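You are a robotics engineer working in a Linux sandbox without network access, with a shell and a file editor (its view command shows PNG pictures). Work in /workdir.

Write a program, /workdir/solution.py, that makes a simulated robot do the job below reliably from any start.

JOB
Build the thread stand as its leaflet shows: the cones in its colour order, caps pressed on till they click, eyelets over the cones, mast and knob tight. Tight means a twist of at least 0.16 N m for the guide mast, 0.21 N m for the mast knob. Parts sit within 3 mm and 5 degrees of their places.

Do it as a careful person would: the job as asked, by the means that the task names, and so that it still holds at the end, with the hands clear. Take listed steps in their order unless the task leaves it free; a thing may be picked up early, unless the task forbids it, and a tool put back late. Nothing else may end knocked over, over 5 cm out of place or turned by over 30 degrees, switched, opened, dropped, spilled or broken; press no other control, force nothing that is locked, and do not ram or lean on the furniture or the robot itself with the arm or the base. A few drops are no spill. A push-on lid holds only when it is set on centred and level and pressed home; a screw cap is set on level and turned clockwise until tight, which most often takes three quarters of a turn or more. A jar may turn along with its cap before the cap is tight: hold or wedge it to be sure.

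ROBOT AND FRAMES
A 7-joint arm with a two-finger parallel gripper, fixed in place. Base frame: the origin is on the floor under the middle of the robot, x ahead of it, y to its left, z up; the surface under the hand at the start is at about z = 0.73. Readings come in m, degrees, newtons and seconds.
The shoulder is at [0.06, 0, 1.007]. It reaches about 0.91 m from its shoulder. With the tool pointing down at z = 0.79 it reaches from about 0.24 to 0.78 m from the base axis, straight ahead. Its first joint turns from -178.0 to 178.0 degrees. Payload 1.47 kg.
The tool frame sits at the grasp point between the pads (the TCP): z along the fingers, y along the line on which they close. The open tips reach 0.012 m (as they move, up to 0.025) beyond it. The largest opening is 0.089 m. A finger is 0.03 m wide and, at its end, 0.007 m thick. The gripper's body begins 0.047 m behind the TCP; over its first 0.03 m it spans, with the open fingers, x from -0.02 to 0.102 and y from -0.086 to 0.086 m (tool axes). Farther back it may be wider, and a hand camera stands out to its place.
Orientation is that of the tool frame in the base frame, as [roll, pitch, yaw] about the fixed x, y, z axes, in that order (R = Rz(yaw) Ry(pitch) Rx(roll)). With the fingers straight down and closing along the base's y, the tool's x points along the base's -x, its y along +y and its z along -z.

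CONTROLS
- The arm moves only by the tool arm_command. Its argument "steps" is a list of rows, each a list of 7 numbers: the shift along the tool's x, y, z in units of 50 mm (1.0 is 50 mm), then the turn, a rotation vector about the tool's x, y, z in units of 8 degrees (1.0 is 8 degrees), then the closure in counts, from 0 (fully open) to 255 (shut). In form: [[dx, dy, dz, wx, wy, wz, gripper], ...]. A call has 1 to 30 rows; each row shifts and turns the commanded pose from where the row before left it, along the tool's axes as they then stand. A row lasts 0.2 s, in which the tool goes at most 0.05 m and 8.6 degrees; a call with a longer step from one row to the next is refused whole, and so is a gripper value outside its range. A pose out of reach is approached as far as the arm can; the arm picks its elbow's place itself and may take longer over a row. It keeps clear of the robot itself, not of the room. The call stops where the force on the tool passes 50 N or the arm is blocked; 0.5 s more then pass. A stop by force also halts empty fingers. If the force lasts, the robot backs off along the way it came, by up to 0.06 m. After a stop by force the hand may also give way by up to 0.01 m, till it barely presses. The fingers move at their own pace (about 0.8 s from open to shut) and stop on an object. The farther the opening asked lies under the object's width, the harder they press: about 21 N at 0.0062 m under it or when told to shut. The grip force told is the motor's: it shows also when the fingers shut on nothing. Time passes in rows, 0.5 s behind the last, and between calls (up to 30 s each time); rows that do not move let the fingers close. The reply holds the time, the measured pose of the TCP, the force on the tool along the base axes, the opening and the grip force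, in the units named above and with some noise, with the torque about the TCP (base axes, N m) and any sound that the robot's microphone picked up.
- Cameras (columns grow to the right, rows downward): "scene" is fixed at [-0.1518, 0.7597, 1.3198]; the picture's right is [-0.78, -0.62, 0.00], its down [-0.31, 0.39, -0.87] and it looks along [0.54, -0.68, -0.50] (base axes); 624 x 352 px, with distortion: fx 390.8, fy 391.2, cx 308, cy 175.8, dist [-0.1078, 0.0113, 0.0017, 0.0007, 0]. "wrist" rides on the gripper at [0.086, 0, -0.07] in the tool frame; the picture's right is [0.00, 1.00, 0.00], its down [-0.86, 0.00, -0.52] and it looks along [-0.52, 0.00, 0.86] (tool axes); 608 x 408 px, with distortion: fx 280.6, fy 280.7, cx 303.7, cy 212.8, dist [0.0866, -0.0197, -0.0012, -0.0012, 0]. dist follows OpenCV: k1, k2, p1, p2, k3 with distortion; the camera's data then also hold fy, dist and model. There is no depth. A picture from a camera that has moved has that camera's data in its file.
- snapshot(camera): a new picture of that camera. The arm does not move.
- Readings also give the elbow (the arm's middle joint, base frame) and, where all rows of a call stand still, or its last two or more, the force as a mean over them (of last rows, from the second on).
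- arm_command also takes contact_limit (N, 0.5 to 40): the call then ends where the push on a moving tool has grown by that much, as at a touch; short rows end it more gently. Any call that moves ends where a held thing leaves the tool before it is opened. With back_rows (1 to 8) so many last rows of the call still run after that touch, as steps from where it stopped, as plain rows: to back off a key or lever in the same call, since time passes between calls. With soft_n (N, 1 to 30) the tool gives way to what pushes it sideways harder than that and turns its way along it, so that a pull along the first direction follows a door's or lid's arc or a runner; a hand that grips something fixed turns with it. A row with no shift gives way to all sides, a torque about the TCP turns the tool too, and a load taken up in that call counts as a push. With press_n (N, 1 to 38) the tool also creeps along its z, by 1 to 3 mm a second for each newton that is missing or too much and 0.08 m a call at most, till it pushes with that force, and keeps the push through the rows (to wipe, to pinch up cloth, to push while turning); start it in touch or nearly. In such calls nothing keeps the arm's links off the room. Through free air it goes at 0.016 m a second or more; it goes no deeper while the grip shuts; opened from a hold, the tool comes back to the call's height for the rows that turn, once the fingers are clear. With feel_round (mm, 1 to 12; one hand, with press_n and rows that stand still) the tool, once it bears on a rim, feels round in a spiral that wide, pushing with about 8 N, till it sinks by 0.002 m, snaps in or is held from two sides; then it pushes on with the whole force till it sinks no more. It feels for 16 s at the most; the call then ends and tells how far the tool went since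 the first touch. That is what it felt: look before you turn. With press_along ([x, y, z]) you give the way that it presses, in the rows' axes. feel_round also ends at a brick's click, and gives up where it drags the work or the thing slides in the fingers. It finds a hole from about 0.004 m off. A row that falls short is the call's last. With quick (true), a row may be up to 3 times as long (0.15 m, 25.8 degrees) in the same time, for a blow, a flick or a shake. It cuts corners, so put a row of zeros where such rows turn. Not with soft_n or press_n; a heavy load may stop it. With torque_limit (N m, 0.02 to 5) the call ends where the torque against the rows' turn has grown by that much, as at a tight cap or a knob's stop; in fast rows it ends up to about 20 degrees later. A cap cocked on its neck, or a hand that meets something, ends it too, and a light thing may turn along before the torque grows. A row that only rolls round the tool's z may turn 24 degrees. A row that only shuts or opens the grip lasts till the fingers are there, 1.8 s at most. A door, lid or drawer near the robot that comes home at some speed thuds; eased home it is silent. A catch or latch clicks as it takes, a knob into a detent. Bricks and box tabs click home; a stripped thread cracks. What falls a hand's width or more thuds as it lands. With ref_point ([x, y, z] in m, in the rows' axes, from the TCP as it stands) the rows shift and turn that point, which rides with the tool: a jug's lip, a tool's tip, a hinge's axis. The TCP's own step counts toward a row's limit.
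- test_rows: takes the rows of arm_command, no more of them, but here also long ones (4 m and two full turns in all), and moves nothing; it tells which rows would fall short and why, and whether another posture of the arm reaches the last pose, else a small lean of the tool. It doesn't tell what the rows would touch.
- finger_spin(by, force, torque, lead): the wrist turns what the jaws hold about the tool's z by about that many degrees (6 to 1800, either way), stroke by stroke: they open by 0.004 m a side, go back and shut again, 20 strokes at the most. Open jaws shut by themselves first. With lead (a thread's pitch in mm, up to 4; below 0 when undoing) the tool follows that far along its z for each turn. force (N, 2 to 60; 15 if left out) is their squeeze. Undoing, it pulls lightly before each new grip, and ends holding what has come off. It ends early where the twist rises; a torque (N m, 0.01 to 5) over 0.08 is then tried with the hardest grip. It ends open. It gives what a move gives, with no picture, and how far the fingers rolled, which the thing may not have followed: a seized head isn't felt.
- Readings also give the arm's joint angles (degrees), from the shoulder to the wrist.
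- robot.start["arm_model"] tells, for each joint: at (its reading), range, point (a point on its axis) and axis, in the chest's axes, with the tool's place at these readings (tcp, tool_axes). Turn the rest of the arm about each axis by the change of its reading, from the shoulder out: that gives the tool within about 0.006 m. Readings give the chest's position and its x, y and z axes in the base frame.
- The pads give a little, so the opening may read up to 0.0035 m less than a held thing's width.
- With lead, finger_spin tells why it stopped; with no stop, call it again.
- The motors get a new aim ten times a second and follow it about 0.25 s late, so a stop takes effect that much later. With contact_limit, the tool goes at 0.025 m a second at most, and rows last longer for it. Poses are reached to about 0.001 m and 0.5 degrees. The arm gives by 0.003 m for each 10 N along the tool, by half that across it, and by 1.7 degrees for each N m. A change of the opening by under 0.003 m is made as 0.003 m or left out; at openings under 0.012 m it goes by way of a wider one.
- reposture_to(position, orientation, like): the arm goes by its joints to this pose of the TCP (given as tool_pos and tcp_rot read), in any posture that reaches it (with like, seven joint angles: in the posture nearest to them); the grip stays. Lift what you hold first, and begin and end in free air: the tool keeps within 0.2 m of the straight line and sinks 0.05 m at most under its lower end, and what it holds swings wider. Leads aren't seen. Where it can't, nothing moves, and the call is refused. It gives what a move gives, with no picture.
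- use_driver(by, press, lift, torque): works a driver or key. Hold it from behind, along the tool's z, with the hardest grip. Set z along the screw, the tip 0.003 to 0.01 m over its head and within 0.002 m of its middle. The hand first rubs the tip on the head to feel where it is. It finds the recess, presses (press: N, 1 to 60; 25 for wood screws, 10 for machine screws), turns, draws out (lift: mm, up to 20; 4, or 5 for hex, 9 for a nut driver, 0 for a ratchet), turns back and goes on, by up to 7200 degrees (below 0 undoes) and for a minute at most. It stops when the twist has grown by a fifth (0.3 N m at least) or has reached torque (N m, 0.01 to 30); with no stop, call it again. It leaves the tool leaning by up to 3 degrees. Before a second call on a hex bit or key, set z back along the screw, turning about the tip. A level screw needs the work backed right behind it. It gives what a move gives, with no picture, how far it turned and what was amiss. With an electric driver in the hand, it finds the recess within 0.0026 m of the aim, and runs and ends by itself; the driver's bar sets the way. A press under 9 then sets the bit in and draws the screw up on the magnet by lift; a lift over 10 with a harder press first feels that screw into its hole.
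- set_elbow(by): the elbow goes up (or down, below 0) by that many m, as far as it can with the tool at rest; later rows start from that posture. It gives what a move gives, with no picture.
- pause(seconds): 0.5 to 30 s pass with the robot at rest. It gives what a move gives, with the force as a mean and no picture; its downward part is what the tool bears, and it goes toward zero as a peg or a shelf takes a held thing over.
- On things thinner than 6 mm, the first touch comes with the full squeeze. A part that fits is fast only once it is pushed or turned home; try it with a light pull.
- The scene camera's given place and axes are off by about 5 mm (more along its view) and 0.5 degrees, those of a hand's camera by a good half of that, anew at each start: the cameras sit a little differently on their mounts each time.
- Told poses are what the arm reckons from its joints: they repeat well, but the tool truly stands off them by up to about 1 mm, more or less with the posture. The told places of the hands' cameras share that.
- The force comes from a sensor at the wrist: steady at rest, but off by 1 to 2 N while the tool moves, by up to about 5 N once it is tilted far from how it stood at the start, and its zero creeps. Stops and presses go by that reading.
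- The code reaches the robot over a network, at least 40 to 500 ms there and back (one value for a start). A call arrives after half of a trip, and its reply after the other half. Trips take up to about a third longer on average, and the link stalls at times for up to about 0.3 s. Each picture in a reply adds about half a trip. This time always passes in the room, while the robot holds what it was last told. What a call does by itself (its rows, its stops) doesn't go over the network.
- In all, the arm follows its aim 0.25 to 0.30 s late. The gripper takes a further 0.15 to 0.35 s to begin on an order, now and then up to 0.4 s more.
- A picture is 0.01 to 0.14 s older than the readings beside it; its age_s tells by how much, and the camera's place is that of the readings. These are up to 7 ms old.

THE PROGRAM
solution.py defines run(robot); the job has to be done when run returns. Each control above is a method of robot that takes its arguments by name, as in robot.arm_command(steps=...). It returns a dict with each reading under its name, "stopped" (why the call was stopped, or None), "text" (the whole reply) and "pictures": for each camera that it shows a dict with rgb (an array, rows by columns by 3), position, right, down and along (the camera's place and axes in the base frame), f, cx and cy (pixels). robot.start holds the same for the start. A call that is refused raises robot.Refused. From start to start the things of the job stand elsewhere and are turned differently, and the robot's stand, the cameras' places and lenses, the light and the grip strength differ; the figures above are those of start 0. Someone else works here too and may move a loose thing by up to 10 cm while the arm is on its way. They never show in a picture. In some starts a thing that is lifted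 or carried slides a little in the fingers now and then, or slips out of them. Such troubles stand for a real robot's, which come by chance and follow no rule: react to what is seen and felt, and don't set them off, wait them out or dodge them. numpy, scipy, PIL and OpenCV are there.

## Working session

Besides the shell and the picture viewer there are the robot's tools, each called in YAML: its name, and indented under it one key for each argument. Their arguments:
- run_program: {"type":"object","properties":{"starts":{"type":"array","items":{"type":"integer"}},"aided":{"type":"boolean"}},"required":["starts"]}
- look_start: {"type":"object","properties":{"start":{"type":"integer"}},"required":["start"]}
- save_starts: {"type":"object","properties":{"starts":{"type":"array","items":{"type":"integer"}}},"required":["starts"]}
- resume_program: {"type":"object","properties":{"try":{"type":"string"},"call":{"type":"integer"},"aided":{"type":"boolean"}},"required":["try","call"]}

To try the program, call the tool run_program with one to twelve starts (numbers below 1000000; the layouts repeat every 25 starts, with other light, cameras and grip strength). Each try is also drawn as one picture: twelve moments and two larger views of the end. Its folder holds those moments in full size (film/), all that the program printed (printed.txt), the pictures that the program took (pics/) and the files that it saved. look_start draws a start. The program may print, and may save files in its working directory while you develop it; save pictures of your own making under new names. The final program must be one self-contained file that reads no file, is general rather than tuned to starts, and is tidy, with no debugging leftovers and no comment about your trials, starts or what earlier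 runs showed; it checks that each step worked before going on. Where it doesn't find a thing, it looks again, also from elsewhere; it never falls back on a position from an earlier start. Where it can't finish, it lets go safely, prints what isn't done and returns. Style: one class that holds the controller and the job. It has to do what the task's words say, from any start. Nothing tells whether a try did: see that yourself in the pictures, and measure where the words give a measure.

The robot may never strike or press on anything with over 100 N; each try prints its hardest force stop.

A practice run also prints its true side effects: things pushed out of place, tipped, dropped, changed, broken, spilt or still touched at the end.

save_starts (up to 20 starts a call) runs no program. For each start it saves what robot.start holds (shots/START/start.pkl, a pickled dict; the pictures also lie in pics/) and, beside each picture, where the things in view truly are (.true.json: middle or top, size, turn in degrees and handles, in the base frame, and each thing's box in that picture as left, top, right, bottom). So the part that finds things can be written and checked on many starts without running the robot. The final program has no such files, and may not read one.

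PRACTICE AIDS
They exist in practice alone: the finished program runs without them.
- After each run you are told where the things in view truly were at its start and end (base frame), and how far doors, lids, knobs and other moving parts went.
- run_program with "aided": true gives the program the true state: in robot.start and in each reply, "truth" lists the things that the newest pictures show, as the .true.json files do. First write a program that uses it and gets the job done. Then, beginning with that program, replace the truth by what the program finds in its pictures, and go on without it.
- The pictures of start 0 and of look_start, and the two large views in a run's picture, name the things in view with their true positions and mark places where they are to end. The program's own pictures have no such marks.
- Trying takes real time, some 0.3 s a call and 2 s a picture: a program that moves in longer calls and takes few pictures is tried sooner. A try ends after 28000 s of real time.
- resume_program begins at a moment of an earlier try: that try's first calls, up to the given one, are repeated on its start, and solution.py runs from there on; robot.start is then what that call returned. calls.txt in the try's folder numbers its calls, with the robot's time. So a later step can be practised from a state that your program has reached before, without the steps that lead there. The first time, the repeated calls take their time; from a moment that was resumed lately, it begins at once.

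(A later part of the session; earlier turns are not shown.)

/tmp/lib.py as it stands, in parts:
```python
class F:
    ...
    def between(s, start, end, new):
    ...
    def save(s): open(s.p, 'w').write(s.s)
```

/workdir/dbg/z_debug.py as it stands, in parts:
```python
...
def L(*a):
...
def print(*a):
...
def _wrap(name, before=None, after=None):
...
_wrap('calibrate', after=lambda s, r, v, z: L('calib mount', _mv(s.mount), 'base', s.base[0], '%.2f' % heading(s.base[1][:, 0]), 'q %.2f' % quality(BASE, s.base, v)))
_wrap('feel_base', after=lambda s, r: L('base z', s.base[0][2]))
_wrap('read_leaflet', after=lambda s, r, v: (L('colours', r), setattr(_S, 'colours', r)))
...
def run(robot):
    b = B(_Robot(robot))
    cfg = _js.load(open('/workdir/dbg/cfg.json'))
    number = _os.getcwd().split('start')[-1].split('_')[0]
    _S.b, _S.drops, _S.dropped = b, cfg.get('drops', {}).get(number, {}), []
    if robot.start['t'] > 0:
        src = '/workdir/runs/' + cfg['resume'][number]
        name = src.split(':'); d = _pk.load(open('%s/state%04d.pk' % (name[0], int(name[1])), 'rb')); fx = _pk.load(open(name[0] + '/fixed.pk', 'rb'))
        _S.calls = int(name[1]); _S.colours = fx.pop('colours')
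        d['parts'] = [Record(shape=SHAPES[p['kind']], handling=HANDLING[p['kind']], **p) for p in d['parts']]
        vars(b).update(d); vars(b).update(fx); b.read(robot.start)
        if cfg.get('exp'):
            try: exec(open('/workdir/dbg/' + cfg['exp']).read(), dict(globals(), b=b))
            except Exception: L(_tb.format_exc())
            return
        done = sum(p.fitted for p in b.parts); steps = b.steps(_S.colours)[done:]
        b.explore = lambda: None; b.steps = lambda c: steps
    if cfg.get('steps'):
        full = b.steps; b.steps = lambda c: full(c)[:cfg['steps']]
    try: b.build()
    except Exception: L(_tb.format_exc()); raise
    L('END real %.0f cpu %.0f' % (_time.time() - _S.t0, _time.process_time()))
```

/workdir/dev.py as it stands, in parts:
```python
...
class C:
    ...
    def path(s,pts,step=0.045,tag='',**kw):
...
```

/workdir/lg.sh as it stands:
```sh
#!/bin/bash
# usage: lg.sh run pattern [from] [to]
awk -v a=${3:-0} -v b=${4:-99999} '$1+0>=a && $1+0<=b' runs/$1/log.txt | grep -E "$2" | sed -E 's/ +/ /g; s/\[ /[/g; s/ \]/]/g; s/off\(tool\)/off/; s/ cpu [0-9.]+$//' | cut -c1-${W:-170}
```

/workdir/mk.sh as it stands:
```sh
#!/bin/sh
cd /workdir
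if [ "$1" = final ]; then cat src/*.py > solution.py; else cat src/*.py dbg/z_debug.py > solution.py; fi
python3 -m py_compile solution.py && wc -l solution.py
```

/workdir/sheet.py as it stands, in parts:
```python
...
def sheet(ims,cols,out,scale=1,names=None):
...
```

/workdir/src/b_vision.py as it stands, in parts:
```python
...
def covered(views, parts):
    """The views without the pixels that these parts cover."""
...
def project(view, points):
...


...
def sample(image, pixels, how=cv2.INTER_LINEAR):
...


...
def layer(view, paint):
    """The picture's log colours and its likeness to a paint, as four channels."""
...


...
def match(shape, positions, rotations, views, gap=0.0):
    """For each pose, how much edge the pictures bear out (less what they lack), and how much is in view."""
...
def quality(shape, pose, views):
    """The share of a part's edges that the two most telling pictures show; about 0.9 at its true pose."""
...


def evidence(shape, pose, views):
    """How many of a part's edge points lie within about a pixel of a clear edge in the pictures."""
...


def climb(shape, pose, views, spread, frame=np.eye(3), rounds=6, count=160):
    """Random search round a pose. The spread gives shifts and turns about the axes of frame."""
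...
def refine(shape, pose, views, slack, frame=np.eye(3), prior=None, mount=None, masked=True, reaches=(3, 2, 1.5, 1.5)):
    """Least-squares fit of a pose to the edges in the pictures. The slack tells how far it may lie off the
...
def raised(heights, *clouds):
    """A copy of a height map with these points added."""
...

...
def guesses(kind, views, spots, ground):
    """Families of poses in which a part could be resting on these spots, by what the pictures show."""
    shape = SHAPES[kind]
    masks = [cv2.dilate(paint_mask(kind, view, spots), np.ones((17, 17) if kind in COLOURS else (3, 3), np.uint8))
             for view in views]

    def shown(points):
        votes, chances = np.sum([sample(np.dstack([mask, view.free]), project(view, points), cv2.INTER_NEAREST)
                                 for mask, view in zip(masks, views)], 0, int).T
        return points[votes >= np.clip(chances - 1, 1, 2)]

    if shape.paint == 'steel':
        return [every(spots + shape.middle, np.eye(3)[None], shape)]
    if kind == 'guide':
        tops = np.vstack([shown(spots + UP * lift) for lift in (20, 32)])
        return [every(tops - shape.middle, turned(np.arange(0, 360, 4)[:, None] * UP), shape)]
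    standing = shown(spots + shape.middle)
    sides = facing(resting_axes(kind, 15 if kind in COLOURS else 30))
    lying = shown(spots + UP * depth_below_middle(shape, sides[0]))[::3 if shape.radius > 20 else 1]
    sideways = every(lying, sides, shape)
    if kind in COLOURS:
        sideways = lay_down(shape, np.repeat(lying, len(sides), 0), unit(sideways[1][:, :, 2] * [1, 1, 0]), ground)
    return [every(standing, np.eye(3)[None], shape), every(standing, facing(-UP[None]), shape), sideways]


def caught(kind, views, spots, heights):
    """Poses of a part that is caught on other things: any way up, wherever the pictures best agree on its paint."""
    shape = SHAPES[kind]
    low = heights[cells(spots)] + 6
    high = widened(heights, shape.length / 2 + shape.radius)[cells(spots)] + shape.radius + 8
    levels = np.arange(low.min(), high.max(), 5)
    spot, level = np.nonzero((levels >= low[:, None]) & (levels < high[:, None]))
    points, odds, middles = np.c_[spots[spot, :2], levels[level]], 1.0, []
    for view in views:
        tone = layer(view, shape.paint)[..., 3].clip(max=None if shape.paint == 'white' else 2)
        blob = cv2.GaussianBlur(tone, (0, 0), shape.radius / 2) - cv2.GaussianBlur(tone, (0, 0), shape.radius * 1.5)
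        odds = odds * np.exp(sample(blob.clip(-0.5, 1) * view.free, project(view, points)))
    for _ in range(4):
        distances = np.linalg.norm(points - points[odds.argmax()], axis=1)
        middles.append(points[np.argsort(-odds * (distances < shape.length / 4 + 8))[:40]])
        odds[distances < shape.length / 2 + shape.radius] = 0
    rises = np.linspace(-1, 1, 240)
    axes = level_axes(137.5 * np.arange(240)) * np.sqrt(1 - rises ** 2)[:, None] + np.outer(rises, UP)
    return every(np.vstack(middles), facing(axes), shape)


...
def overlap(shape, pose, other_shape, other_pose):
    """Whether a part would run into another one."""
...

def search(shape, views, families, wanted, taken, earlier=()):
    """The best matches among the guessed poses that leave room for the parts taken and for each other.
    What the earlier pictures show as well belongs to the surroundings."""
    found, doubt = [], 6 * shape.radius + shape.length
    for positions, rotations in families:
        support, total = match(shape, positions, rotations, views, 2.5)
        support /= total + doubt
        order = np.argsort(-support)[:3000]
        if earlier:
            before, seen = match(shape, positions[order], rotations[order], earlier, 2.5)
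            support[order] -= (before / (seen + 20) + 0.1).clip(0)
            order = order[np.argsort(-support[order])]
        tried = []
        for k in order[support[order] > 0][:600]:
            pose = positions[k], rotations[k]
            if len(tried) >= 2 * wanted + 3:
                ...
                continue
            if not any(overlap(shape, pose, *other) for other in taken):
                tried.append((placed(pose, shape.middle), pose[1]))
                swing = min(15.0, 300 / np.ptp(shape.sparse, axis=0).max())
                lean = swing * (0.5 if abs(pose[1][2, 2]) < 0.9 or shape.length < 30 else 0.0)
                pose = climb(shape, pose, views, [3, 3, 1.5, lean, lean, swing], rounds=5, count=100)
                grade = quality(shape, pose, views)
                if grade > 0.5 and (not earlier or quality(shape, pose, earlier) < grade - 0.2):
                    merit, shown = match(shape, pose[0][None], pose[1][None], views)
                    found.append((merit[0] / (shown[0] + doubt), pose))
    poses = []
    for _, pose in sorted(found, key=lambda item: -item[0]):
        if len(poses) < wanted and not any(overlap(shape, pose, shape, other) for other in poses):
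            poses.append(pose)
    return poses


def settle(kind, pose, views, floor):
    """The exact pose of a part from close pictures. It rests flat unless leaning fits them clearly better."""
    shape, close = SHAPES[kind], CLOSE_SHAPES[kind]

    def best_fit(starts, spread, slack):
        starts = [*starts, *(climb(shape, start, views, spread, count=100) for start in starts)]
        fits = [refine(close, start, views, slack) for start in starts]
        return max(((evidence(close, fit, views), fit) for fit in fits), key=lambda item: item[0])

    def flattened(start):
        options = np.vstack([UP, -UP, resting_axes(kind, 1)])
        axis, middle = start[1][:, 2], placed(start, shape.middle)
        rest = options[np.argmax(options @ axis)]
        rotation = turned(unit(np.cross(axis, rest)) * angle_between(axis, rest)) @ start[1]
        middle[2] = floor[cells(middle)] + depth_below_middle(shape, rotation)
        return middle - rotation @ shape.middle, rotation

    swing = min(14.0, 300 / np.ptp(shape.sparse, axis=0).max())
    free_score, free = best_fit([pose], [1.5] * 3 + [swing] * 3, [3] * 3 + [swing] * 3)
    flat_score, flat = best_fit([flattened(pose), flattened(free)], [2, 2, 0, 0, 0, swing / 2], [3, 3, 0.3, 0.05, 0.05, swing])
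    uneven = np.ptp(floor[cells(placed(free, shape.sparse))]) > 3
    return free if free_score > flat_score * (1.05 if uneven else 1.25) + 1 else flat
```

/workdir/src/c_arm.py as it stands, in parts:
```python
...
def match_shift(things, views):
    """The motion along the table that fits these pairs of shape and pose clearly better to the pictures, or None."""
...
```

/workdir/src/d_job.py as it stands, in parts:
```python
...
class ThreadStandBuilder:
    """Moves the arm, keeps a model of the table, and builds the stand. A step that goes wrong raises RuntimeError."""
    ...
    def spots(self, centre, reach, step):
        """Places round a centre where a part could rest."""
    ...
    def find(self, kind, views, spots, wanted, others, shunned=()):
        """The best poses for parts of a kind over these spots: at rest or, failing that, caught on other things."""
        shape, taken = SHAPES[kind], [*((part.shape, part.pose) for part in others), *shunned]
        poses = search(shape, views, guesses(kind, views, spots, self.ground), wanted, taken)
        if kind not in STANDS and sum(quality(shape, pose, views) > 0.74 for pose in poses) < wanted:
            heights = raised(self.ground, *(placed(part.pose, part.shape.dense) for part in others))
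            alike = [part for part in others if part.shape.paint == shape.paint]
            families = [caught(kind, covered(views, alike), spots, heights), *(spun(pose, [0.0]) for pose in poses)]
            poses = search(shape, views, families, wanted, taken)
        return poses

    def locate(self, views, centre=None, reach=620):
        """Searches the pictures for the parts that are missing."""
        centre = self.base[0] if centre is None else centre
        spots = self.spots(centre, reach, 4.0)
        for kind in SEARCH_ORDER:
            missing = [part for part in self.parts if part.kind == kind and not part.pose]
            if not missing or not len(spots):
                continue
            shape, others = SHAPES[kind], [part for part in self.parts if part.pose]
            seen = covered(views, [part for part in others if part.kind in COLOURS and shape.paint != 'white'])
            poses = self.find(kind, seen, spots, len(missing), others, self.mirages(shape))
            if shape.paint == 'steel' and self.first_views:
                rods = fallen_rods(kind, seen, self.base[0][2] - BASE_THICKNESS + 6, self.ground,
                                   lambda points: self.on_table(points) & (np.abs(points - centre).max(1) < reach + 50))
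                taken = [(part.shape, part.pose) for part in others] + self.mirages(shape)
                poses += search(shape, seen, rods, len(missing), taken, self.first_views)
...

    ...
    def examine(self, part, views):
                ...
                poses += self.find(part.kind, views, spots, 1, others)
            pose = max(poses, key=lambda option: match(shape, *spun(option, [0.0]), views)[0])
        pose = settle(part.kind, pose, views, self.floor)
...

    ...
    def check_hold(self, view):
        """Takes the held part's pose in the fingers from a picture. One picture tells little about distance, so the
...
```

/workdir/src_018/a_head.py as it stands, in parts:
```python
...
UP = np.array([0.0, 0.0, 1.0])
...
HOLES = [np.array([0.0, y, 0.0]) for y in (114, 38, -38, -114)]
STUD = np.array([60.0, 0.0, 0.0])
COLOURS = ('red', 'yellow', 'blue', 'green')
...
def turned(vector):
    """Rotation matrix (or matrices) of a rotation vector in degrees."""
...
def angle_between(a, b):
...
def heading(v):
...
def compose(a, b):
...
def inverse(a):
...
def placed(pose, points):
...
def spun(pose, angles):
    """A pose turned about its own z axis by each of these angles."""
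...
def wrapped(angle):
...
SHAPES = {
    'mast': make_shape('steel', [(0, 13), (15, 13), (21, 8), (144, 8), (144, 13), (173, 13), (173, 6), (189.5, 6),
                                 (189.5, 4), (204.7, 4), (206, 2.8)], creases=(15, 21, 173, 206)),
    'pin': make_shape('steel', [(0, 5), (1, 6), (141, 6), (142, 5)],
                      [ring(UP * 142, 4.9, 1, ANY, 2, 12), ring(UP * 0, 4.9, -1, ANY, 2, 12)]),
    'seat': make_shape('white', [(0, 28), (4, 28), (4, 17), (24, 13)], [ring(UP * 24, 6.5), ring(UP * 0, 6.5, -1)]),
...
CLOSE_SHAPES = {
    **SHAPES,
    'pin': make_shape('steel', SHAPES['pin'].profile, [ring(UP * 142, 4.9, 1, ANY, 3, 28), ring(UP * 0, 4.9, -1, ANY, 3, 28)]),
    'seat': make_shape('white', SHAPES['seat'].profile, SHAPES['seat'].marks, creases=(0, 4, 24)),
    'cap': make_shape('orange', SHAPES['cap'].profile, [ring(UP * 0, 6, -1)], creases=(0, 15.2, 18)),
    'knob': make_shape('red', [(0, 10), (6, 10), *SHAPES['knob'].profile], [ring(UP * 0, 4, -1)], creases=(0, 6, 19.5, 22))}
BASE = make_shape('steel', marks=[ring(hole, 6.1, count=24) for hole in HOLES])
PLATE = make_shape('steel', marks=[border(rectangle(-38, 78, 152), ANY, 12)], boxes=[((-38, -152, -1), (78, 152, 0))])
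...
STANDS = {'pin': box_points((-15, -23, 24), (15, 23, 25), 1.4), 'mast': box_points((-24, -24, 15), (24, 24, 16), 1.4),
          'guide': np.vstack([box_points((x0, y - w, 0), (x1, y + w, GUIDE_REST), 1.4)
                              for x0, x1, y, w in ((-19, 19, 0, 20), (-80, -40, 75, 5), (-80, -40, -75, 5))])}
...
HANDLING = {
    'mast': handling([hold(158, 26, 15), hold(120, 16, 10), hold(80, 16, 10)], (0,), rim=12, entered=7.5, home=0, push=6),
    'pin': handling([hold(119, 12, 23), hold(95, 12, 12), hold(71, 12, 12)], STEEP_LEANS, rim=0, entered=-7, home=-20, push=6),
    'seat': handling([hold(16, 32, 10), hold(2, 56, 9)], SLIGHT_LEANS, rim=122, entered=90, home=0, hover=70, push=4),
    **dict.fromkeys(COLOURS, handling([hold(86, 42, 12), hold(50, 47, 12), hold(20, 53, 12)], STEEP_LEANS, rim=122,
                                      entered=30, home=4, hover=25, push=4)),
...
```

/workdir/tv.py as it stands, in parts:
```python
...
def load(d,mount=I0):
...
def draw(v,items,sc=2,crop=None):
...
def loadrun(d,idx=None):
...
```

```bash
cd /workdir; cat > /tmp/p3.py <<'E'
import sys; sys.path.insert(0,'/workdir/dbg'); from lib import F
f=F('/workdir/src/b_vision.py')
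f.rep('''        blob = cv2.GaussianBlur(tone, (0, 0), shape.radius / 2) - cv2.GaussianBlur(tone, (0, 0), shape.radius * 1.5)
        odds = odds * np.exp(sample(blob.clip(-0.5, 1) * view.free, project(view, points)))
''','''        free = view.free.astype(np.float32)
        around = cv2.GaussianBlur(tone * free, (0, 0), shape.radius * 1.5) / (cv2.GaussianBlur(free, (0, 0), shape.radius * 1.5) + 1e-3)
        blob = cv2.GaussianBlur((tone - around).clip(-0.5, 1) * free, (0, 0), shape.radius / 2)
        odds = odds * np.exp(sample(blob, project(view, points)))
''')
f.save()
f=F('/workdir/src/d_job.py')
f.rep('''            families = [caught(kind, covered(views, alike), spots, heights), *(spun(pose, [0.0]) for pose in poses)]
            poses = search(shape, views, families, wanted, taken)
''','''            for pose in search(shape, views, [caught(kind, covered(views, alike), spots, heights)], wanted, taken):
                pose = climb(shape, pose, views, [3, 3, 5] + [300 / (shape.length + 2 * shape.radius)] * 3)
                poses += [pose] * (quality(shape, pose, views) > 0.7)
            poses = search(shape, views, [spun(pose, [0.0]) for pose in poses], wanted, taken)
''')
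f.save()
E
python3 /tmp/p3.py; python3 t44.py | head -6; python3 t43.py 018_start10 42,43,44 45,46;  python3 t43.py 018_start10 47,48,49 50,51; python3 t43.py 018_start14 69,70,71,72,73,74; python3 t43.py 018_start14 66,67,68 66,67
```

```text
[453.   256.   746.92] [473.   272.   756.92]
[385.   472.   861.92] [401.   484.   881.92]
[353.   368.   746.92] [365.   380.   761.92]
[397. 480. 882.] [ 0.59 -0.45 -0.67] -0.006665586888909856
[401. 476. 872.] [-0.59  0.64  0.5 ] -0.009393470362639125
[389. 484. 877.] [-0.57 -0.82  0.09] -0.009455064649638998
cpu 5.2
seat [408. 316. 753.] tilt 137 q0.67 (array([-10.9,  -2.7, -12. ]), 37)
cpu 5.5
seat [420. 320. 766.] tilt 37 q0.95 (array([1.1, 1.3, 1.2]), 37)
seat [419. 320. 766.] tilt 36 q0.93 (array([0.1, 0.6, 0.9]), 37)
(False, np.float64(18.217698024885422), array([485.,  41., 790., 165.,   0.,  13.]))
cpu 30.1
blue MISSING
knob [ 639. -374.  738.] tilt 4 q0.98 None
cpu 19.8
blue MISSING
knob MISSINGTraceback (most recent call last):
  File "/workdir/t43.py", line 20, in <module>
    W=loadrun(run,[int(a) for a in sys.argv[3].split(',')]); p=miss[0]; b.examine(p,W); show(b,p,W)
                                                                        ~~~~~~~~~^^^^^
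  File "/workdir/src/d_job.py", line 412, in examine
    raise RuntimeError(f'the {part.kind} is not where it was')
RuntimeError: the seat is not where it was
Traceback (most recent call last):
  File "/workdir/t43.py", line 20, in <module>
    W=loadrun(run,[int(a) for a in sys.argv[3].split(',')]); p=miss[0]; b.examine(p,W); show(b,p,W)
                                                                        ~~~~~~~~~^^^^^
  File "/workdir/src/d_job.py", line 402, in examine
    if quality(shape, pose, views) < 0.7:
       ~~~~~~~^^^^^^^^^^^^^^^^^^^^
  File "/workdir/src/b_vision.py", line 181, in quality
    scores = sorted((match(shape, pose[0][None], pose[1][None], [view]) for view in views), key=lambda s: -s[0][0])
  File "/workdir/src/b_vision.py", line 181, in <genexpr>
    scores = sorted((match(shape, pose[0][None], pose[1][None], [view]) for view in views), key=lambda s: -s[0][0])
                                  ~~~~^^^
TypeError: 'NoneType' object is not subscriptable
```

View /workdir/v/a.png

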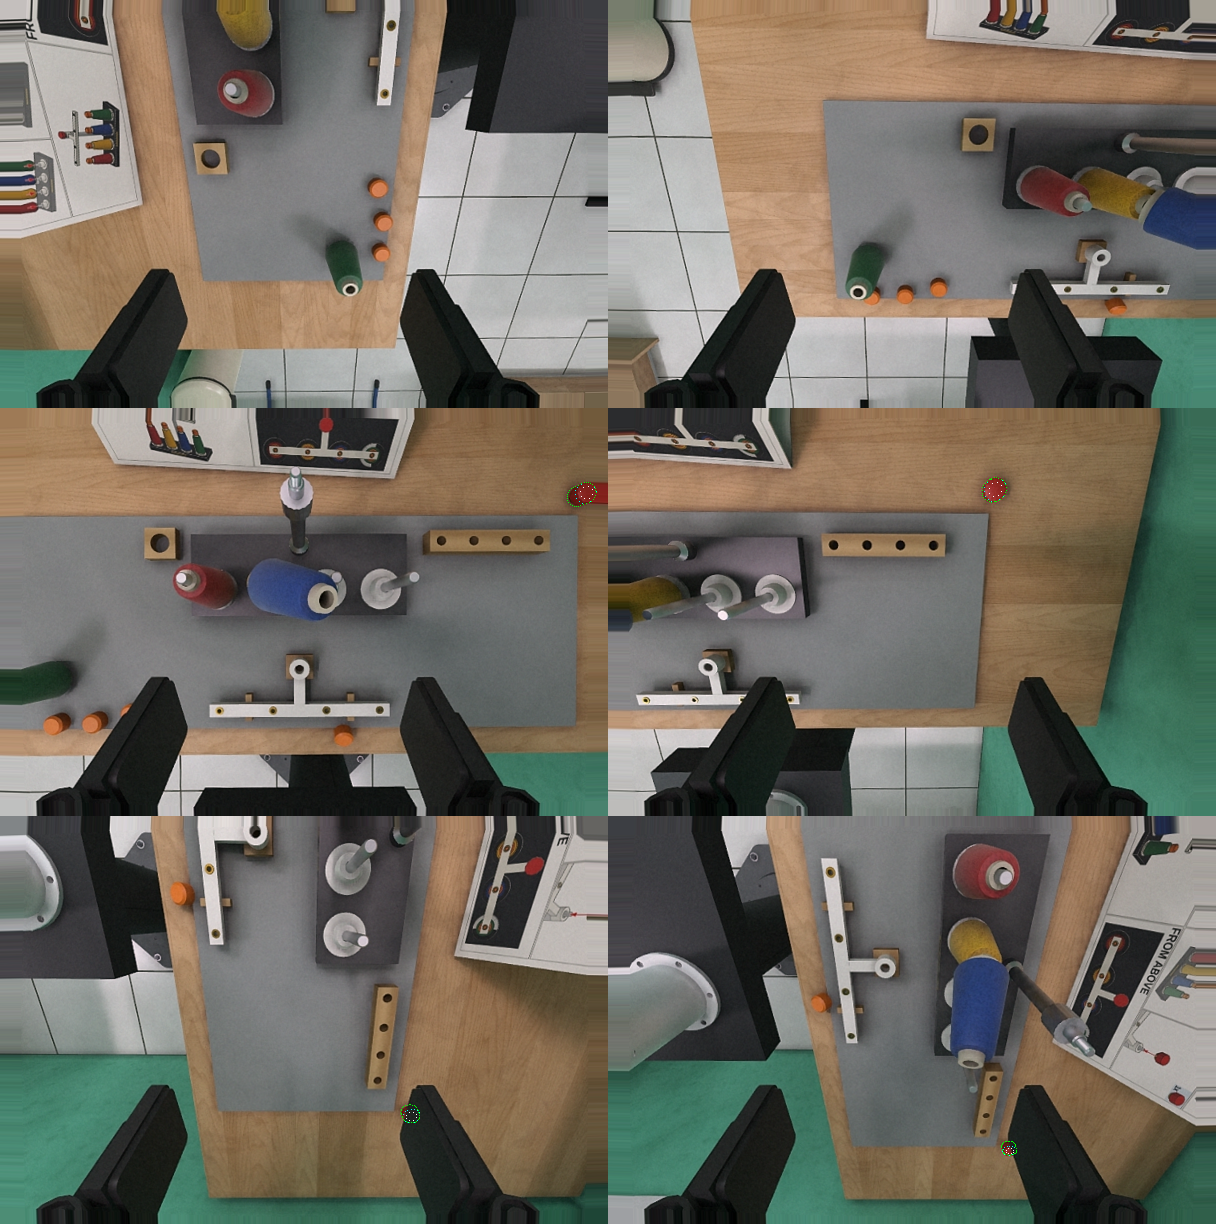

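```bash
cd /workdir; cat > /tmp/p4.py <<'E'
import sys; sys.path.insert(0,'/workdir/dbg'); from lib import F
f=F('/workdir/src/b_vision.py')
f.between("    points, odds, middles = np.c_[spots[spot","    rises = np.linspace(-1, 1, 240)",'''    points, merits, middles = np.c_[spots[spot, :2], levels[level]], 0.0, []
    for view in views:
        tone = layer(view, shape.paint)[..., 3].clip(max=None if shape.paint == 'white' else 1.5)
        tone = np.where(view.free, tone, np.median(sample(tone, project(view, spots))))
        blob = cv2.GaussianBlur(tone, (0, 0), shape.radius / 2) - cv2.GaussianBlur(tone, (0, 0), shape.radius * 2)
        merits = merits + sample(np.tanh(blob), project(view, points))
    for count in (120, 60, 40, 40):
        distances = np.linalg.norm(points - points[merits.argmax()], axis=1)
        near = np.nonzero(distances < shape.length / 4 + 10)[0]
        middles.append(points[near[np.argsort(-merits[near])[:3 * count:3]]])
        merits[distances < shape.length / 2 + shape.radius] = -9
''')
f.save()
E
python3 /tmp/p4.py; python3 t44.py | head -6; python3 t43.py 018_start10 42,43,44 45,46;  python3 t43.py 018_start10 47,48,49 50,51; python3 t43.py 018_start10 55,56,57,58,59,60;  python3 t43.py 018_start14 69,70,71,72,73,74; python3 t43.py 018_start14 66,67,68 66,67
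```

```text
[401.   308.   756.92] [417.   328.   786.92]
[397.   252.   746.92] [465.   332.   781.92]
[413.   248.   746.92] [469.   304.   806.92]
[421. 320. 767.] [0.53 0.09 0.84] 0.37621188988228677
[421. 320. 767.] [0.63 0.26 0.73] 0.3761660733414192
[421. 320. 767.] [0.36 0.21 0.91] 0.20703767180617585
cpu 5.8
seat [420. 321. 766.] tilt 37 q0.94 (array([0.8, 1.6, 1.5]), 37)
seat [419. 320. 766.] tilt 37 q0.93 (array([0.1, 0.8, 1.3]), 37)
(False, np.float64(17.79193328510718), array([485.,  41., 790., 164.,   0.,  14.]))
cpu 6.4
seat [420. 321. 766.] tilt 38 q0.94 (array([1.1, 1.6, 1.3]), 37)
seat [419. 320. 766.] tilt 36 q0.93 (array([0.1, 0.6, 0.9]), 37)
(False, np.float64(17.92476401647469), array([485.,  41., 790., 165.,   0.,  13.]))
cpu 16.5
seat [642. 332. 757.] tilt 117 q0.62 (array([222.5,  13.1,  -8.3]), 37)
cpu 46.4
blue MISSING
knob [ 639. -374.  738.] tilt 4 q0.98 None
cpu 26.5
blue MISSING
knob MISSINGTraceback (most recent call last):
  File "/workdir/t43.py", line 20, in <module>
    W=loadrun(run,[int(a) for a in sys.argv[3].split(',')]); p=miss[0]; b.examine(p,W); show(b,p,W)
                                                                        ~~~~~~~~~^^^^^
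  File "/workdir/src/d_job.py", line 402, in examine
    if quality(shape, pose, views) < 0.7:
       ~~~~~~~^^^^^^^^^^^^^^^^^^^^
  File "/workdir/src/b_vision.py", line 181, in quality
    scores = sorted((match(shape, pose[0][None], pose[1][None], [view]) for view in views), key=lambda s: -s[0][0])
  File "/workdir/src/b_vision.py", line 181, in <genexpr>
    scores = sorted((match(shape, pose[0][None], pose[1][None], [view]) for view in views), key=lambda s: -s[0][0])
                                  ~~~~^^^
TypeError: 'NoneType' object is not subscriptable
```

```bash
cd /workdir; cat > /tmp/p5.py <<'E'
import sys; sys.path.insert(0,'/workdir/dbg'); from lib import F
f=F('/workdir/src/d_job.py')
f.between("        shape, taken = SHAPES[kind], [*(","    def locate(self",'''        shape = SHAPES[kind]
        taken = [*((part.shape, part.pose) for part in others if kind in STANDS or part.kind != 'pin'), *shunned]
        poses = search(shape, views, guesses(kind, views, spots, self.ground), wanted, taken)
        if kind in STANDS or sum(quality(shape, pose, views) > 0.74 for pose in poses) == wanted:
            return poses
        heights = raised(self.ground, *(placed(part.pose, part.shape.dense) for part in others))
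        alike = [part for part in others if part.shape.paint == shape.paint]
        for pose in search(shape, views, [caught(kind, covered(views, alike), spots, heights)], wanted, taken):
            pose = climb(shape, pose, views, [3, 3, 5] + [400 / (shape.length + 2 * shape.radius)] * 3)
            poses += [pose] * (quality(shape, pose, views) > 0.7)
        return apart(shape, poses, views, wanted)

''')
f.save()
f=F('/workdir/src/b_vision.py')
f.between("                    merit, shown = match(shape, pose[0][None], pose[1][None], views)","def settle(",'''                    found.append(pose)
    return apart(shape, found, views, wanted)


''')
f.rep('''def search(''','''def merit(shape, positions, rotations, views, gap=0.0):
    """The share of edges that the pictures bear out, which counts for less where little of the part is in view."""
    support, total = match(shape, positions, rotations, views, gap)
    return support / (total + 6 * shape.radius + shape.length)


def apart(shape, poses, views, wanted):
    """The best of these poses that leave room for each other."""
    chosen = []
    for pose in sorted(poses, key=lambda pose: -merit(shape, *spun(pose, [0.0]), views)[0]):
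        if len(chosen) < wanted and not any(overlap(shape, pose, shape, other) for other in chosen):
            chosen.append(pose)
    return chosen


def search(''')
f.rep('''    found, doubt = [], 6 * shape.radius + shape.length
''','''    found = []
''')
f.rep('''        support, total = match(shape, positions, rotations, views, 2.5)
        support /= total + doubt
''','''        support = merit(shape, positions, rotations, views, 2.5)
''')
f.save()
f=F('/workdir/src/d_job.py')
f.rep("pose = max(poses, key=lambda option: match(shape, *spun(option, [0.0]), views)[0])","pose = apart(shape, poses, views, 1)[0]")
f.save()
E
python3 /tmp/p5.py;  python3 t43.py 018_start10 42,43,44 45,46; python3 t43.py 018_start14 66,67,68 66,67; python3 t43.py 018_start14 69,70,71,72,73,74
```

```text
cpu 6.7
seat [420. 320. 767.] tilt 36 q0.94 (array([0.9, 1.5, 1.9]), 37)
seat [419. 320. 766.] tilt 37 q0.93 (array([0.1, 0.8, 1.3]), 37)
(False, np.float64(17.395795918409384), array([485.,  41., 789., 164.,   0.,  14.]))
cpu 26.9
blue [480.  56. 911.] tilt 34 q0.95 (array([-1.8,  2. ,  0.8]), 33)
knob MISSING
blue [481.  54. 910.] tilt 33 q0.93 (array([-1.5,  0.1,  0.4]), 33)
(True, np.float64(8.149894031253117), array([413.,   4., 948., 244.,  31., -12.]))
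cpu 47.2
blue [485.  58. 887.] tilt 103 q0.70 (array([  3.2,   3.9, -23.3]), 33)
knob [ 639. -374.  738.] tilt 4 q0.98 None
```

```bash
cd /workdir; cat > t45.py <<'E'
from t43 import *
def good(run):
    S=pickle.load(open(f'runs/{run}/snaps.pk','rb')); out=[]
    for n,s in enumerate(S):
        if s['base'] is None or any(h for k,p,h in s['parts']) or n<8: continue
        pic=s['pic']; eye=np.array(pic['position'])*1000; d=s['base'][0]+40*UP-eye
        if np.linalg.norm(d)>230 and angle_between(d,np.array(pic['along']))<24: out.append(n)
    return out
def fitted(v):
    out=[]
    for k,pose,h in v.parts:
        if pose is None: continue
        l=placed(inverse(v.base),pose[0])
        if min(np.linalg.norm(l[:2]-q[:2]) for q in HOLES+[STUD])<0.01: out.append((SHAPES[k],pose))
    return out
for run in ['018_start23','018_start10','018_start14','018_start21','018_start24','018_start15','018_start2']:
    g=good(run); pairs=[(a,b) for a,b in zip(g,g[1:]) if b-a<3][::3][:4]
    for a,b in pairs:
        V=loadrun(run,[a,b]); base=V[0].base; F=fitted(V[0]); t=time.process_time(); res=[]
        for fake in ([0,0,0],[3,-2,0.3],[25,30,-3]):
            R=turned(UP*fake[2]); M=(base[0]+[fake[0],fake[1],0]-R@base[0],R)
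            things=[(sh,compose(M,p)) for sh,p in [(PLATE,base),(BASE,base)]+F]
            s=match_shift(things,V)
            if s is None: res.append('None')
            else: nb=compose(s,things[0][1]); res.append(str(np.r_[(nb[0]-base[0])[:2],wrapped(heading(nb[1][:,0])-heading(base[1][:,0]))].round(1)))
        print(run,a,b,len(F),*res,'cpu %.1f'%((time.process_time()-t)/3),flush=True)
E
timeout 550 python3 t45.py
```

```text
018_start23 50 52 3 [-5.3 27.3  2.4] [-5.9 26.7  2. ] [-5.3 27.3  2.4] cpu 3.0
018_start23 62 63 3 [-5.8 27.6  2. ] [-6.5 27.2  2.4] [-6.  27.7  2. ] cpu 3.0
018_start23 82 83 4 [-5.9 27.4  2. ] [-5.9 27.4  1.9] [-5.9 27.4  1.9] cpu 3.2
018_start23 85 87 3 [-5.5 26.6  2.3] [-5.2 26.6  1.9] [-5.2 26.9  1.9] cpu 2.9
018_start10 31 32 4 None [-0.3 -0.1  0.2] [-0.3 -0.1  0.2] cpu 3.3
018_start10 47 48 5 None [ 0.1  0.5 -0. ] [-0.   0.6 -0. ] cpu 3.4
018_start10 54 55 5 None [ 0.3 -0.2  0.3] [ 0.2 -0.2  0.2] cpu 3.6
018_start10 120 121 8 None None [0.3 0.6 0. ] cpu 5.2
018_start14 66 67 11 None [-1.  -0.2 -0. ] [-1.  -0.2 -0.1] cpu 7.4
018_start14 108 109 11 None [-0.5 -0.   0.1] [-0.4 -0.1  0.1] cpu 7.1
018_start14 111 112 11 None [-0.2  0.2 -0.2] [-0.2  0.2 -0.2] cpu 7.6
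018_start14 141 142 11 None [-0.1  0.4 -0.1] [-0.2  0.4 -0.2] cpu 7.5
018_start21 90 91 17 None [ 0.2  0.3 -0.5] [ 0.2  0.3 -0.5] cpu 9.7
018_start21 93 94 17 None [ 0.5 -0.5 -0.6] [ 0.5 -0.5 -0.7] cpu 10.1
018_start24 93 94 18 None [ 0.7  0.2 -0.2] [ 0.9  0.4 -0.4] cpu 11.9
018_start24 105 106 18 None [ 1.5 -0.  -1. ] [-0.2 -0.1  0. ] cpu 11.0
018_start15 54 55 9 None None [-0.4 -0.3 -0. ] cpu 5.5
018_start15 131 132 18 None [-0.4 -0.5 -0.2] [-0.6 -0.7 -0.2] cpu 11.4
018_start15 134 135 18 None [ 0.1 -0.6 -0.1] [ 0.2 -0.7 -0. ] cpu 12.0
018_start2 53 54 9 None [-0.9  1.2  0.5] [-1.   1.4  0.4] cpu 5.5
018_start2 101 102 17 None [-0.4  0.6 -0.1] [-0.4  0.6 -0.1] cpu 11.1
018_start2 113 114 17 None [-0.3  0.4  0.1] [-0.2  0.4  0.1] cpu 10.5
018_start2 119 120 17 None [-0.6  0.2  0.1] [-0.4  0.3  0.2] cpu 9.5
```

```bash
cd /workdir; cat t38.py; cat > t46.py <<'E'
from tv import *
import multiprocessing as mp
def one(d):
    S=pickle.load(open(d,'rb')); run=d.split('/')[1]; out=[]
    idx=[n for n,x in enumerate(S) if any(h for k,p,h in x['parts']) and not any(h for k,p,h in S[n-1]['parts'])]
    for v in loadrun(run,idx):
        k,p=[(k,p) for k,p,h in v.parts if h][0]
        if k not in ('pin',*COLOURS): continue
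        b=ThreadStandBuilder.__new__(ThreadStandBuilder); b.tool=v.tool
        b.held=Record(kind=k,shape=SHAPES[k],handling=HANDLING[k],grasp=compose(inverse(v.tool),p),slid=0.0,pitch_doubt=0.4)
        b.check_hold(v); q=compose(v.tool,b.held.grasp); mid=placed(q,SHAPES[k].middle)
        T=[t for t in v.truth if k in t['name'].split()]
        ch=(q[0]-p[0])
        e=T and min((mid-np.array(t['centre'])*1000 for t in T),key=np.linalg.norm)
        if np.abs(ch).max()>2 or (len(T) and 3<np.abs(e).max()<60): out.append(f'{run} {v.n} {k} changed {ch.round(1)} err {np.round(e,1)}')
    return '\n'.join(out+[f'{run} n={len(idx)}'])
with mp.Pool(2) as P:
    for r in P.imap(one,sorted(glob.glob('runs/01[78]*/snaps.pk'))): print(r,flush=True)
E
OMP_NUM_THREADS=1 OPENBLAS_NUM_THREADS=1 timeout 560 python3 t46.py | grep -v n=
```

```text
from tv import *
E,H=pickle.load(open('ev.pk','rb'))
def mid_of(k,p): return placed(p,SHAPES[k].middle if k!='guide' else [-27.5,0,10])
grp=lambda k:'cone' if k in COLOURS else k
kinds=sys.argv[1].split(','); tags=sys.argv[2]; rng=np.random.default_rng(1); R={}; shown=0; t0=time.time(); cnt={}
def run(v,k,prior,doubt=0.4):
    b=ThreadStandBuilder.__new__(ThreadStandBuilder); b.tool=v.tool; b.base=v.base
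    b.held=Record(kind=k,shape=SHAPES[k],handling=HANDLING[k],grasp=compose(inverse(v.tool),prior),slid=0.0,pitch_doubt=doubt)
    b.check_hold(v); return compose(v.tool,b.held.grasp),(0,0)
if 'x' in tags:
  for n,doubt in ((84,0.4),(101,3),(108,3)):
    v=loadrun('017_start18',[n])[0]; k,p=[(k,p) for k,p,h in v.parts if h][0]; q,s=run(v,k,p,doubt)
    t=min([t for t in v.truth if k in t['name']],key=lambda t:np.linalg.norm(np.array(t['centre'])*1000-mid_of(k,p)))
    print(n,(mid_of(k,q)-np.array(t['centre'])*1000-UP*0.8)@v.tool[1],'tilt %.1f/%d'%(angle_between(UP,q[1][:,2]),t['tilt']),np.round(s))
for d,k,n,p,t in H:
    if grp(k) not in kinds or cnt.get(grp(k),0)>=24 or d[:3]!='017': continue
    cnt[grp(k)]=cnt.get(grp(k),0)+1
    v=loadrun(d,[n])[0]; true=p[0]+(np.array(t['centre'])*1000+UP*0.8)-mid_of(k,p),p[1]; A=v.tool[1]
    for tag in tags.replace('x',''):
        prior=true[0]+A[:,0]*rng.normal()*0.6+UP*rng.normal()*0.5,true[1]
        if tag=='0' and np.linalg.norm(p[0]-true[0])<1.5: prior=p
        if tag=='s': prior=lifted(prior,rng.uniform(3,14 if SHAPES[k].length>30 else 6))
        if tag=='r':
            T=turned(A[:,1]*rng.normal()*5); c=placed(prior,HANDLING[k].holds[0].point); prior=c+T@(prior[0]-c)+A@[rng.uniform(-9,9),0,rng.uniform(-10,30)],T@prior[1]
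        if tag=='m': prior=prior[0]+A@[rng.uniform(-4,4),0,rng.uniform(-3,3)],prior[1]
        q,s=run(v,k,prior); e=(q[0]-true[0])@A; dt=angle_between(q[1][:,2],true[1][:,2])
        R.setdefault((tag,grp(k)),[]).append([*e,dt,s[1]>s[0]])
        if tag in '0s' and (np.hypot(*e[:2])>2 or abs(e[2])>2.5 or dt>2) and (shown:=shown+1)<10: print(tag,d[9:],k,n,e,'%.1f'%dt,np.round(s))
for k,r in sorted(R.items()): r=np.array(r); print(k,len(r),'rms',np.sqrt((r[:,:4]**2).mean(0)).round(1),'|x|>2:',(np.abs(r[:,0])>2).sum(),'>4:',(np.abs(r[:,0])>4).sum(),'general',int(r[:,4].sum()))
print('%.0fs'%(time.time()-t0))
017_start18 29 pin changed [ -5.8 -12.6  -3.8] err [-3.5 -8.6 -4.5]
018_start10 16 pin changed [ -1.4   1.  -19.5] err [2.5 1.  3.4]
018_start14 14 pin changed [-1.1  0.1 -9.3] err [-1.7  0.4  0.1]
018_start15 60 red changed [ 1.7 -2.3 -1. ] err [ 2.5 -2.7  1.2]
018_start15 73 red changed [ 0.5 -0.   2.4] err [ 0.1 -0.6  2.1]
018_start23 24 pin changed [16.2 17.4 -0.7] err [-1.6 -1.   0.6]
018_start23 35 pin changed [ 0.3 -0.2  0.4] err [-3.4  5.8  1. ]
018_start23 54 pin changed [ -1.    1.1 -20.1] err [-0.6  0.9  0.6]
018_start23 93 pin changed [-1.8  2.6 -0.5] err [-1.4  1.6 -0.6]
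018_start9 14 pin changed [  0.8   0.7 -39.7] err [-0.2 -0.1  0.9]
```

```bash
cd /workdir; cat > t47.py <<'E'
from tv import *
run,n=sys.argv[1],int(sys.argv[2])
v=loadrun(run,[n])[0]; k,p=[(k,p) for k,p,h in v.parts if h][0]
b=ThreadStandBuilder.__new__(ThreadStandBuilder); b.tool=v.tool
b.held=Record(kind=k,shape=SHAPES[k],handling=HANDLING[k],grasp=compose(inverse(v.tool),p),slid=0.0,pitch_doubt=0.4)
b.check_hold(v); q=compose(v.tool,b.held.grasp)
sh=CLOSE_SHAPES[k]
print(evidence(sh,p,[v]),evidence(sh,refine(sh,p,[v],[.7,.4,.7,.3,.4,.3],v.tool[1],reaches=(2.5,1.5,1.5)),[v]),evidence(sh,q,[v]),b.held.grasp[0],angle_between(UP,q[1][:,2]))
c=placed(p,UP*sh.length*0.7)
sheet([draw(v,[],4,(c,300)),draw(v,[(sh,p)],4,(c,300)),draw(v,[(sh,q)],4,(c,300))],3,'v/a.png')
E
python3 t47.py 017_start18 29; ./lg.sh 017_start18 "snap (29|30)" | cut -c1-150
```

```text
7.923066954906372 12.241481759185486 34.456227462348174 [-34.99   0.01 118.98] 2.622702550486937
 346 c146 snap 29 [538.8 306.3 922.8] wrist 213 J [8 17 25 108 -2 49 -33]
 346 c146 hold pin moved [-1.1 0.6 5.9] [-0.3 0.1 -0.] [539. 306. 868.4] err [1. 1. -6.6] tilt 0.3/0 q0.60 snap 29
 349 c148 snap 30 [538.4 306.6 909.3] wrist 212 J [8 18 24 109 -2 47 -32]
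 349 c148 hold pin moved [-0.4 0.5 1.] [-0.2 -0.1 -0.] [538.9 306.2 853.8] err [0.9 1.2 -7.2] tilt 0.6/0 q0.71 snap 30
```

View /workdir/v/a.png

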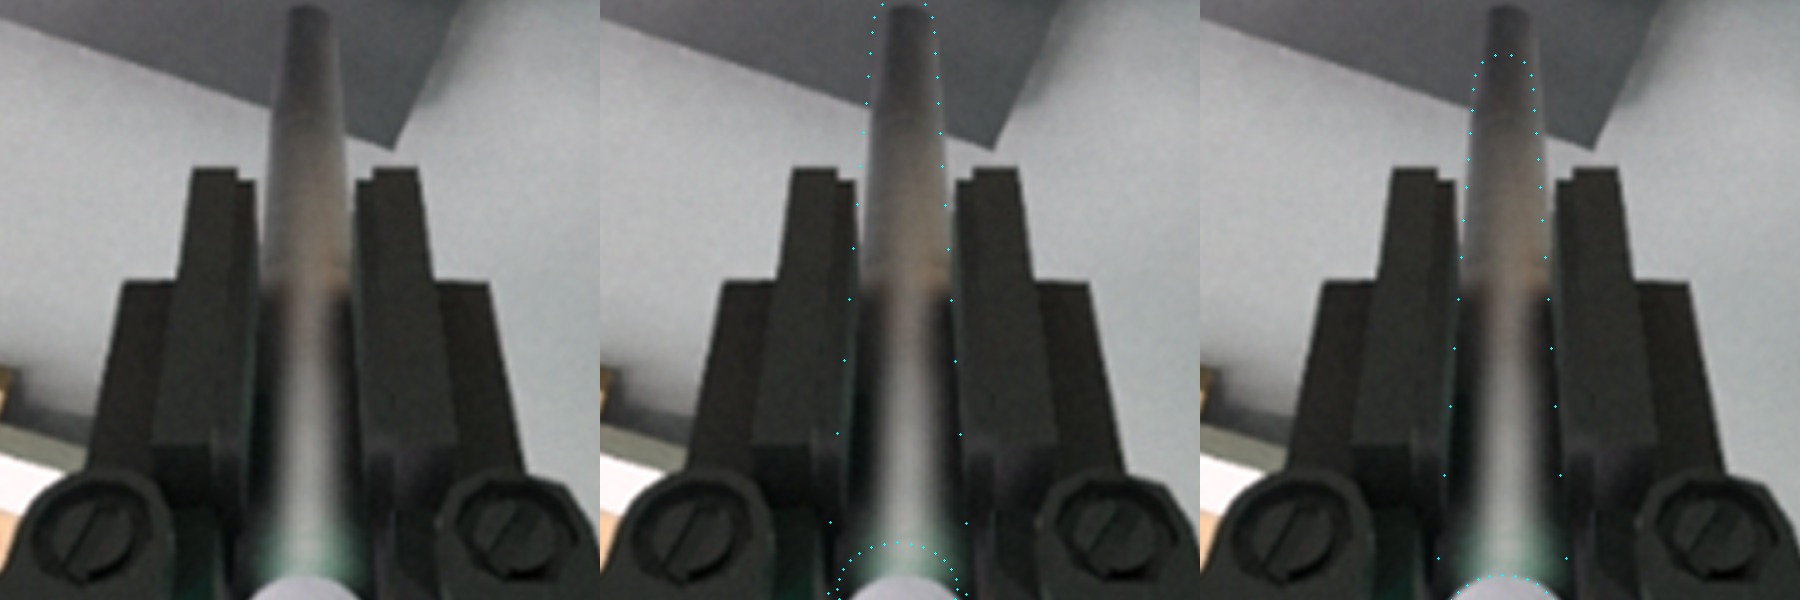

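```bash
cd /workdir; sed -i 's/^b=ThreadStandBuilder.__new__/p=lifted(p,float(sys.argv[3])) if len(sys.argv)>3 else p\n&/' t47.py; python3 t47.py 017_start18 29 5.9; python3 t47.py 017_start18 30 7; python3 t38.py pin,cone 0s
```

```text
9.174884561683035 13.523684467287104 35.906163256816434 [-22.84   0.75 117.73] 0.6152577925268733
10.997611007073822 27.66163068656668 27.66163068656668 [-21.28   0.51 116.4 ] 0.2155930497050946
s 18 pin 14 [ -0.05  -0.02 -10.82] 0.5 [0 0]
0 6 yellow 60 [-1.87  0.95 -0.32] 0.4 [0 0]
s 6 yellow 60 [-1.88  0.93 -0.29] 0.4 [0 0]
0 6 blue 64 [-1.55  1.61  0.42] 0.3 [0 0]
s 6 blue 64 [-1.43  1.51  0.25] 0.3 [0 0]
('0', 'cone') 24 rms [1.  0.7 0.6 0.2] |x|>2: 0 >4: 0 general 0
('0', 'pin') 24 rms [0.4 0.6 0.7 0.3] |x|>2: 0 >4: 0 general 0
('s', 'cone') 24 rms [1.  0.7 0.8 0.3] |x|>2: 0 >4: 0 general 0
('s', 'pin') 24 rms [0.4 0.5 2.3 0.3] |x|>2: 0 >4: 0 general 0
117s
```

```bash
cd /workdir; echo '{"resume":{}}' > dbg/cfg.json; python3 - <<'E'
import sys; sys.path.insert(0,'/workdir/dbg'); from lib import F
f=F('/workdir/dbg/z_debug.py')
f.rep("_wrap('feel_base'","_wrap('follow_board', after=lambda s, r: L('BOARD', s.base[0], '%.2f' % heading(s.base[1][:, 0])))\n_wrap('feel_base'")
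f.save()
E
./mk.sh
OMP_NUM_THREADS=1 python3 t40.py 018_start23 018_start14
```

```text
1887 solution.py
018_start23 cpu 54 0.88/0.89 0.87/0.87 0.96/0.84 BAD[  65. -288.  -27.]0.80/0.76
018_start14 cpu 57 0.88/0.88 0.90/0.87 0.87/0.86 0.85/0.84
```

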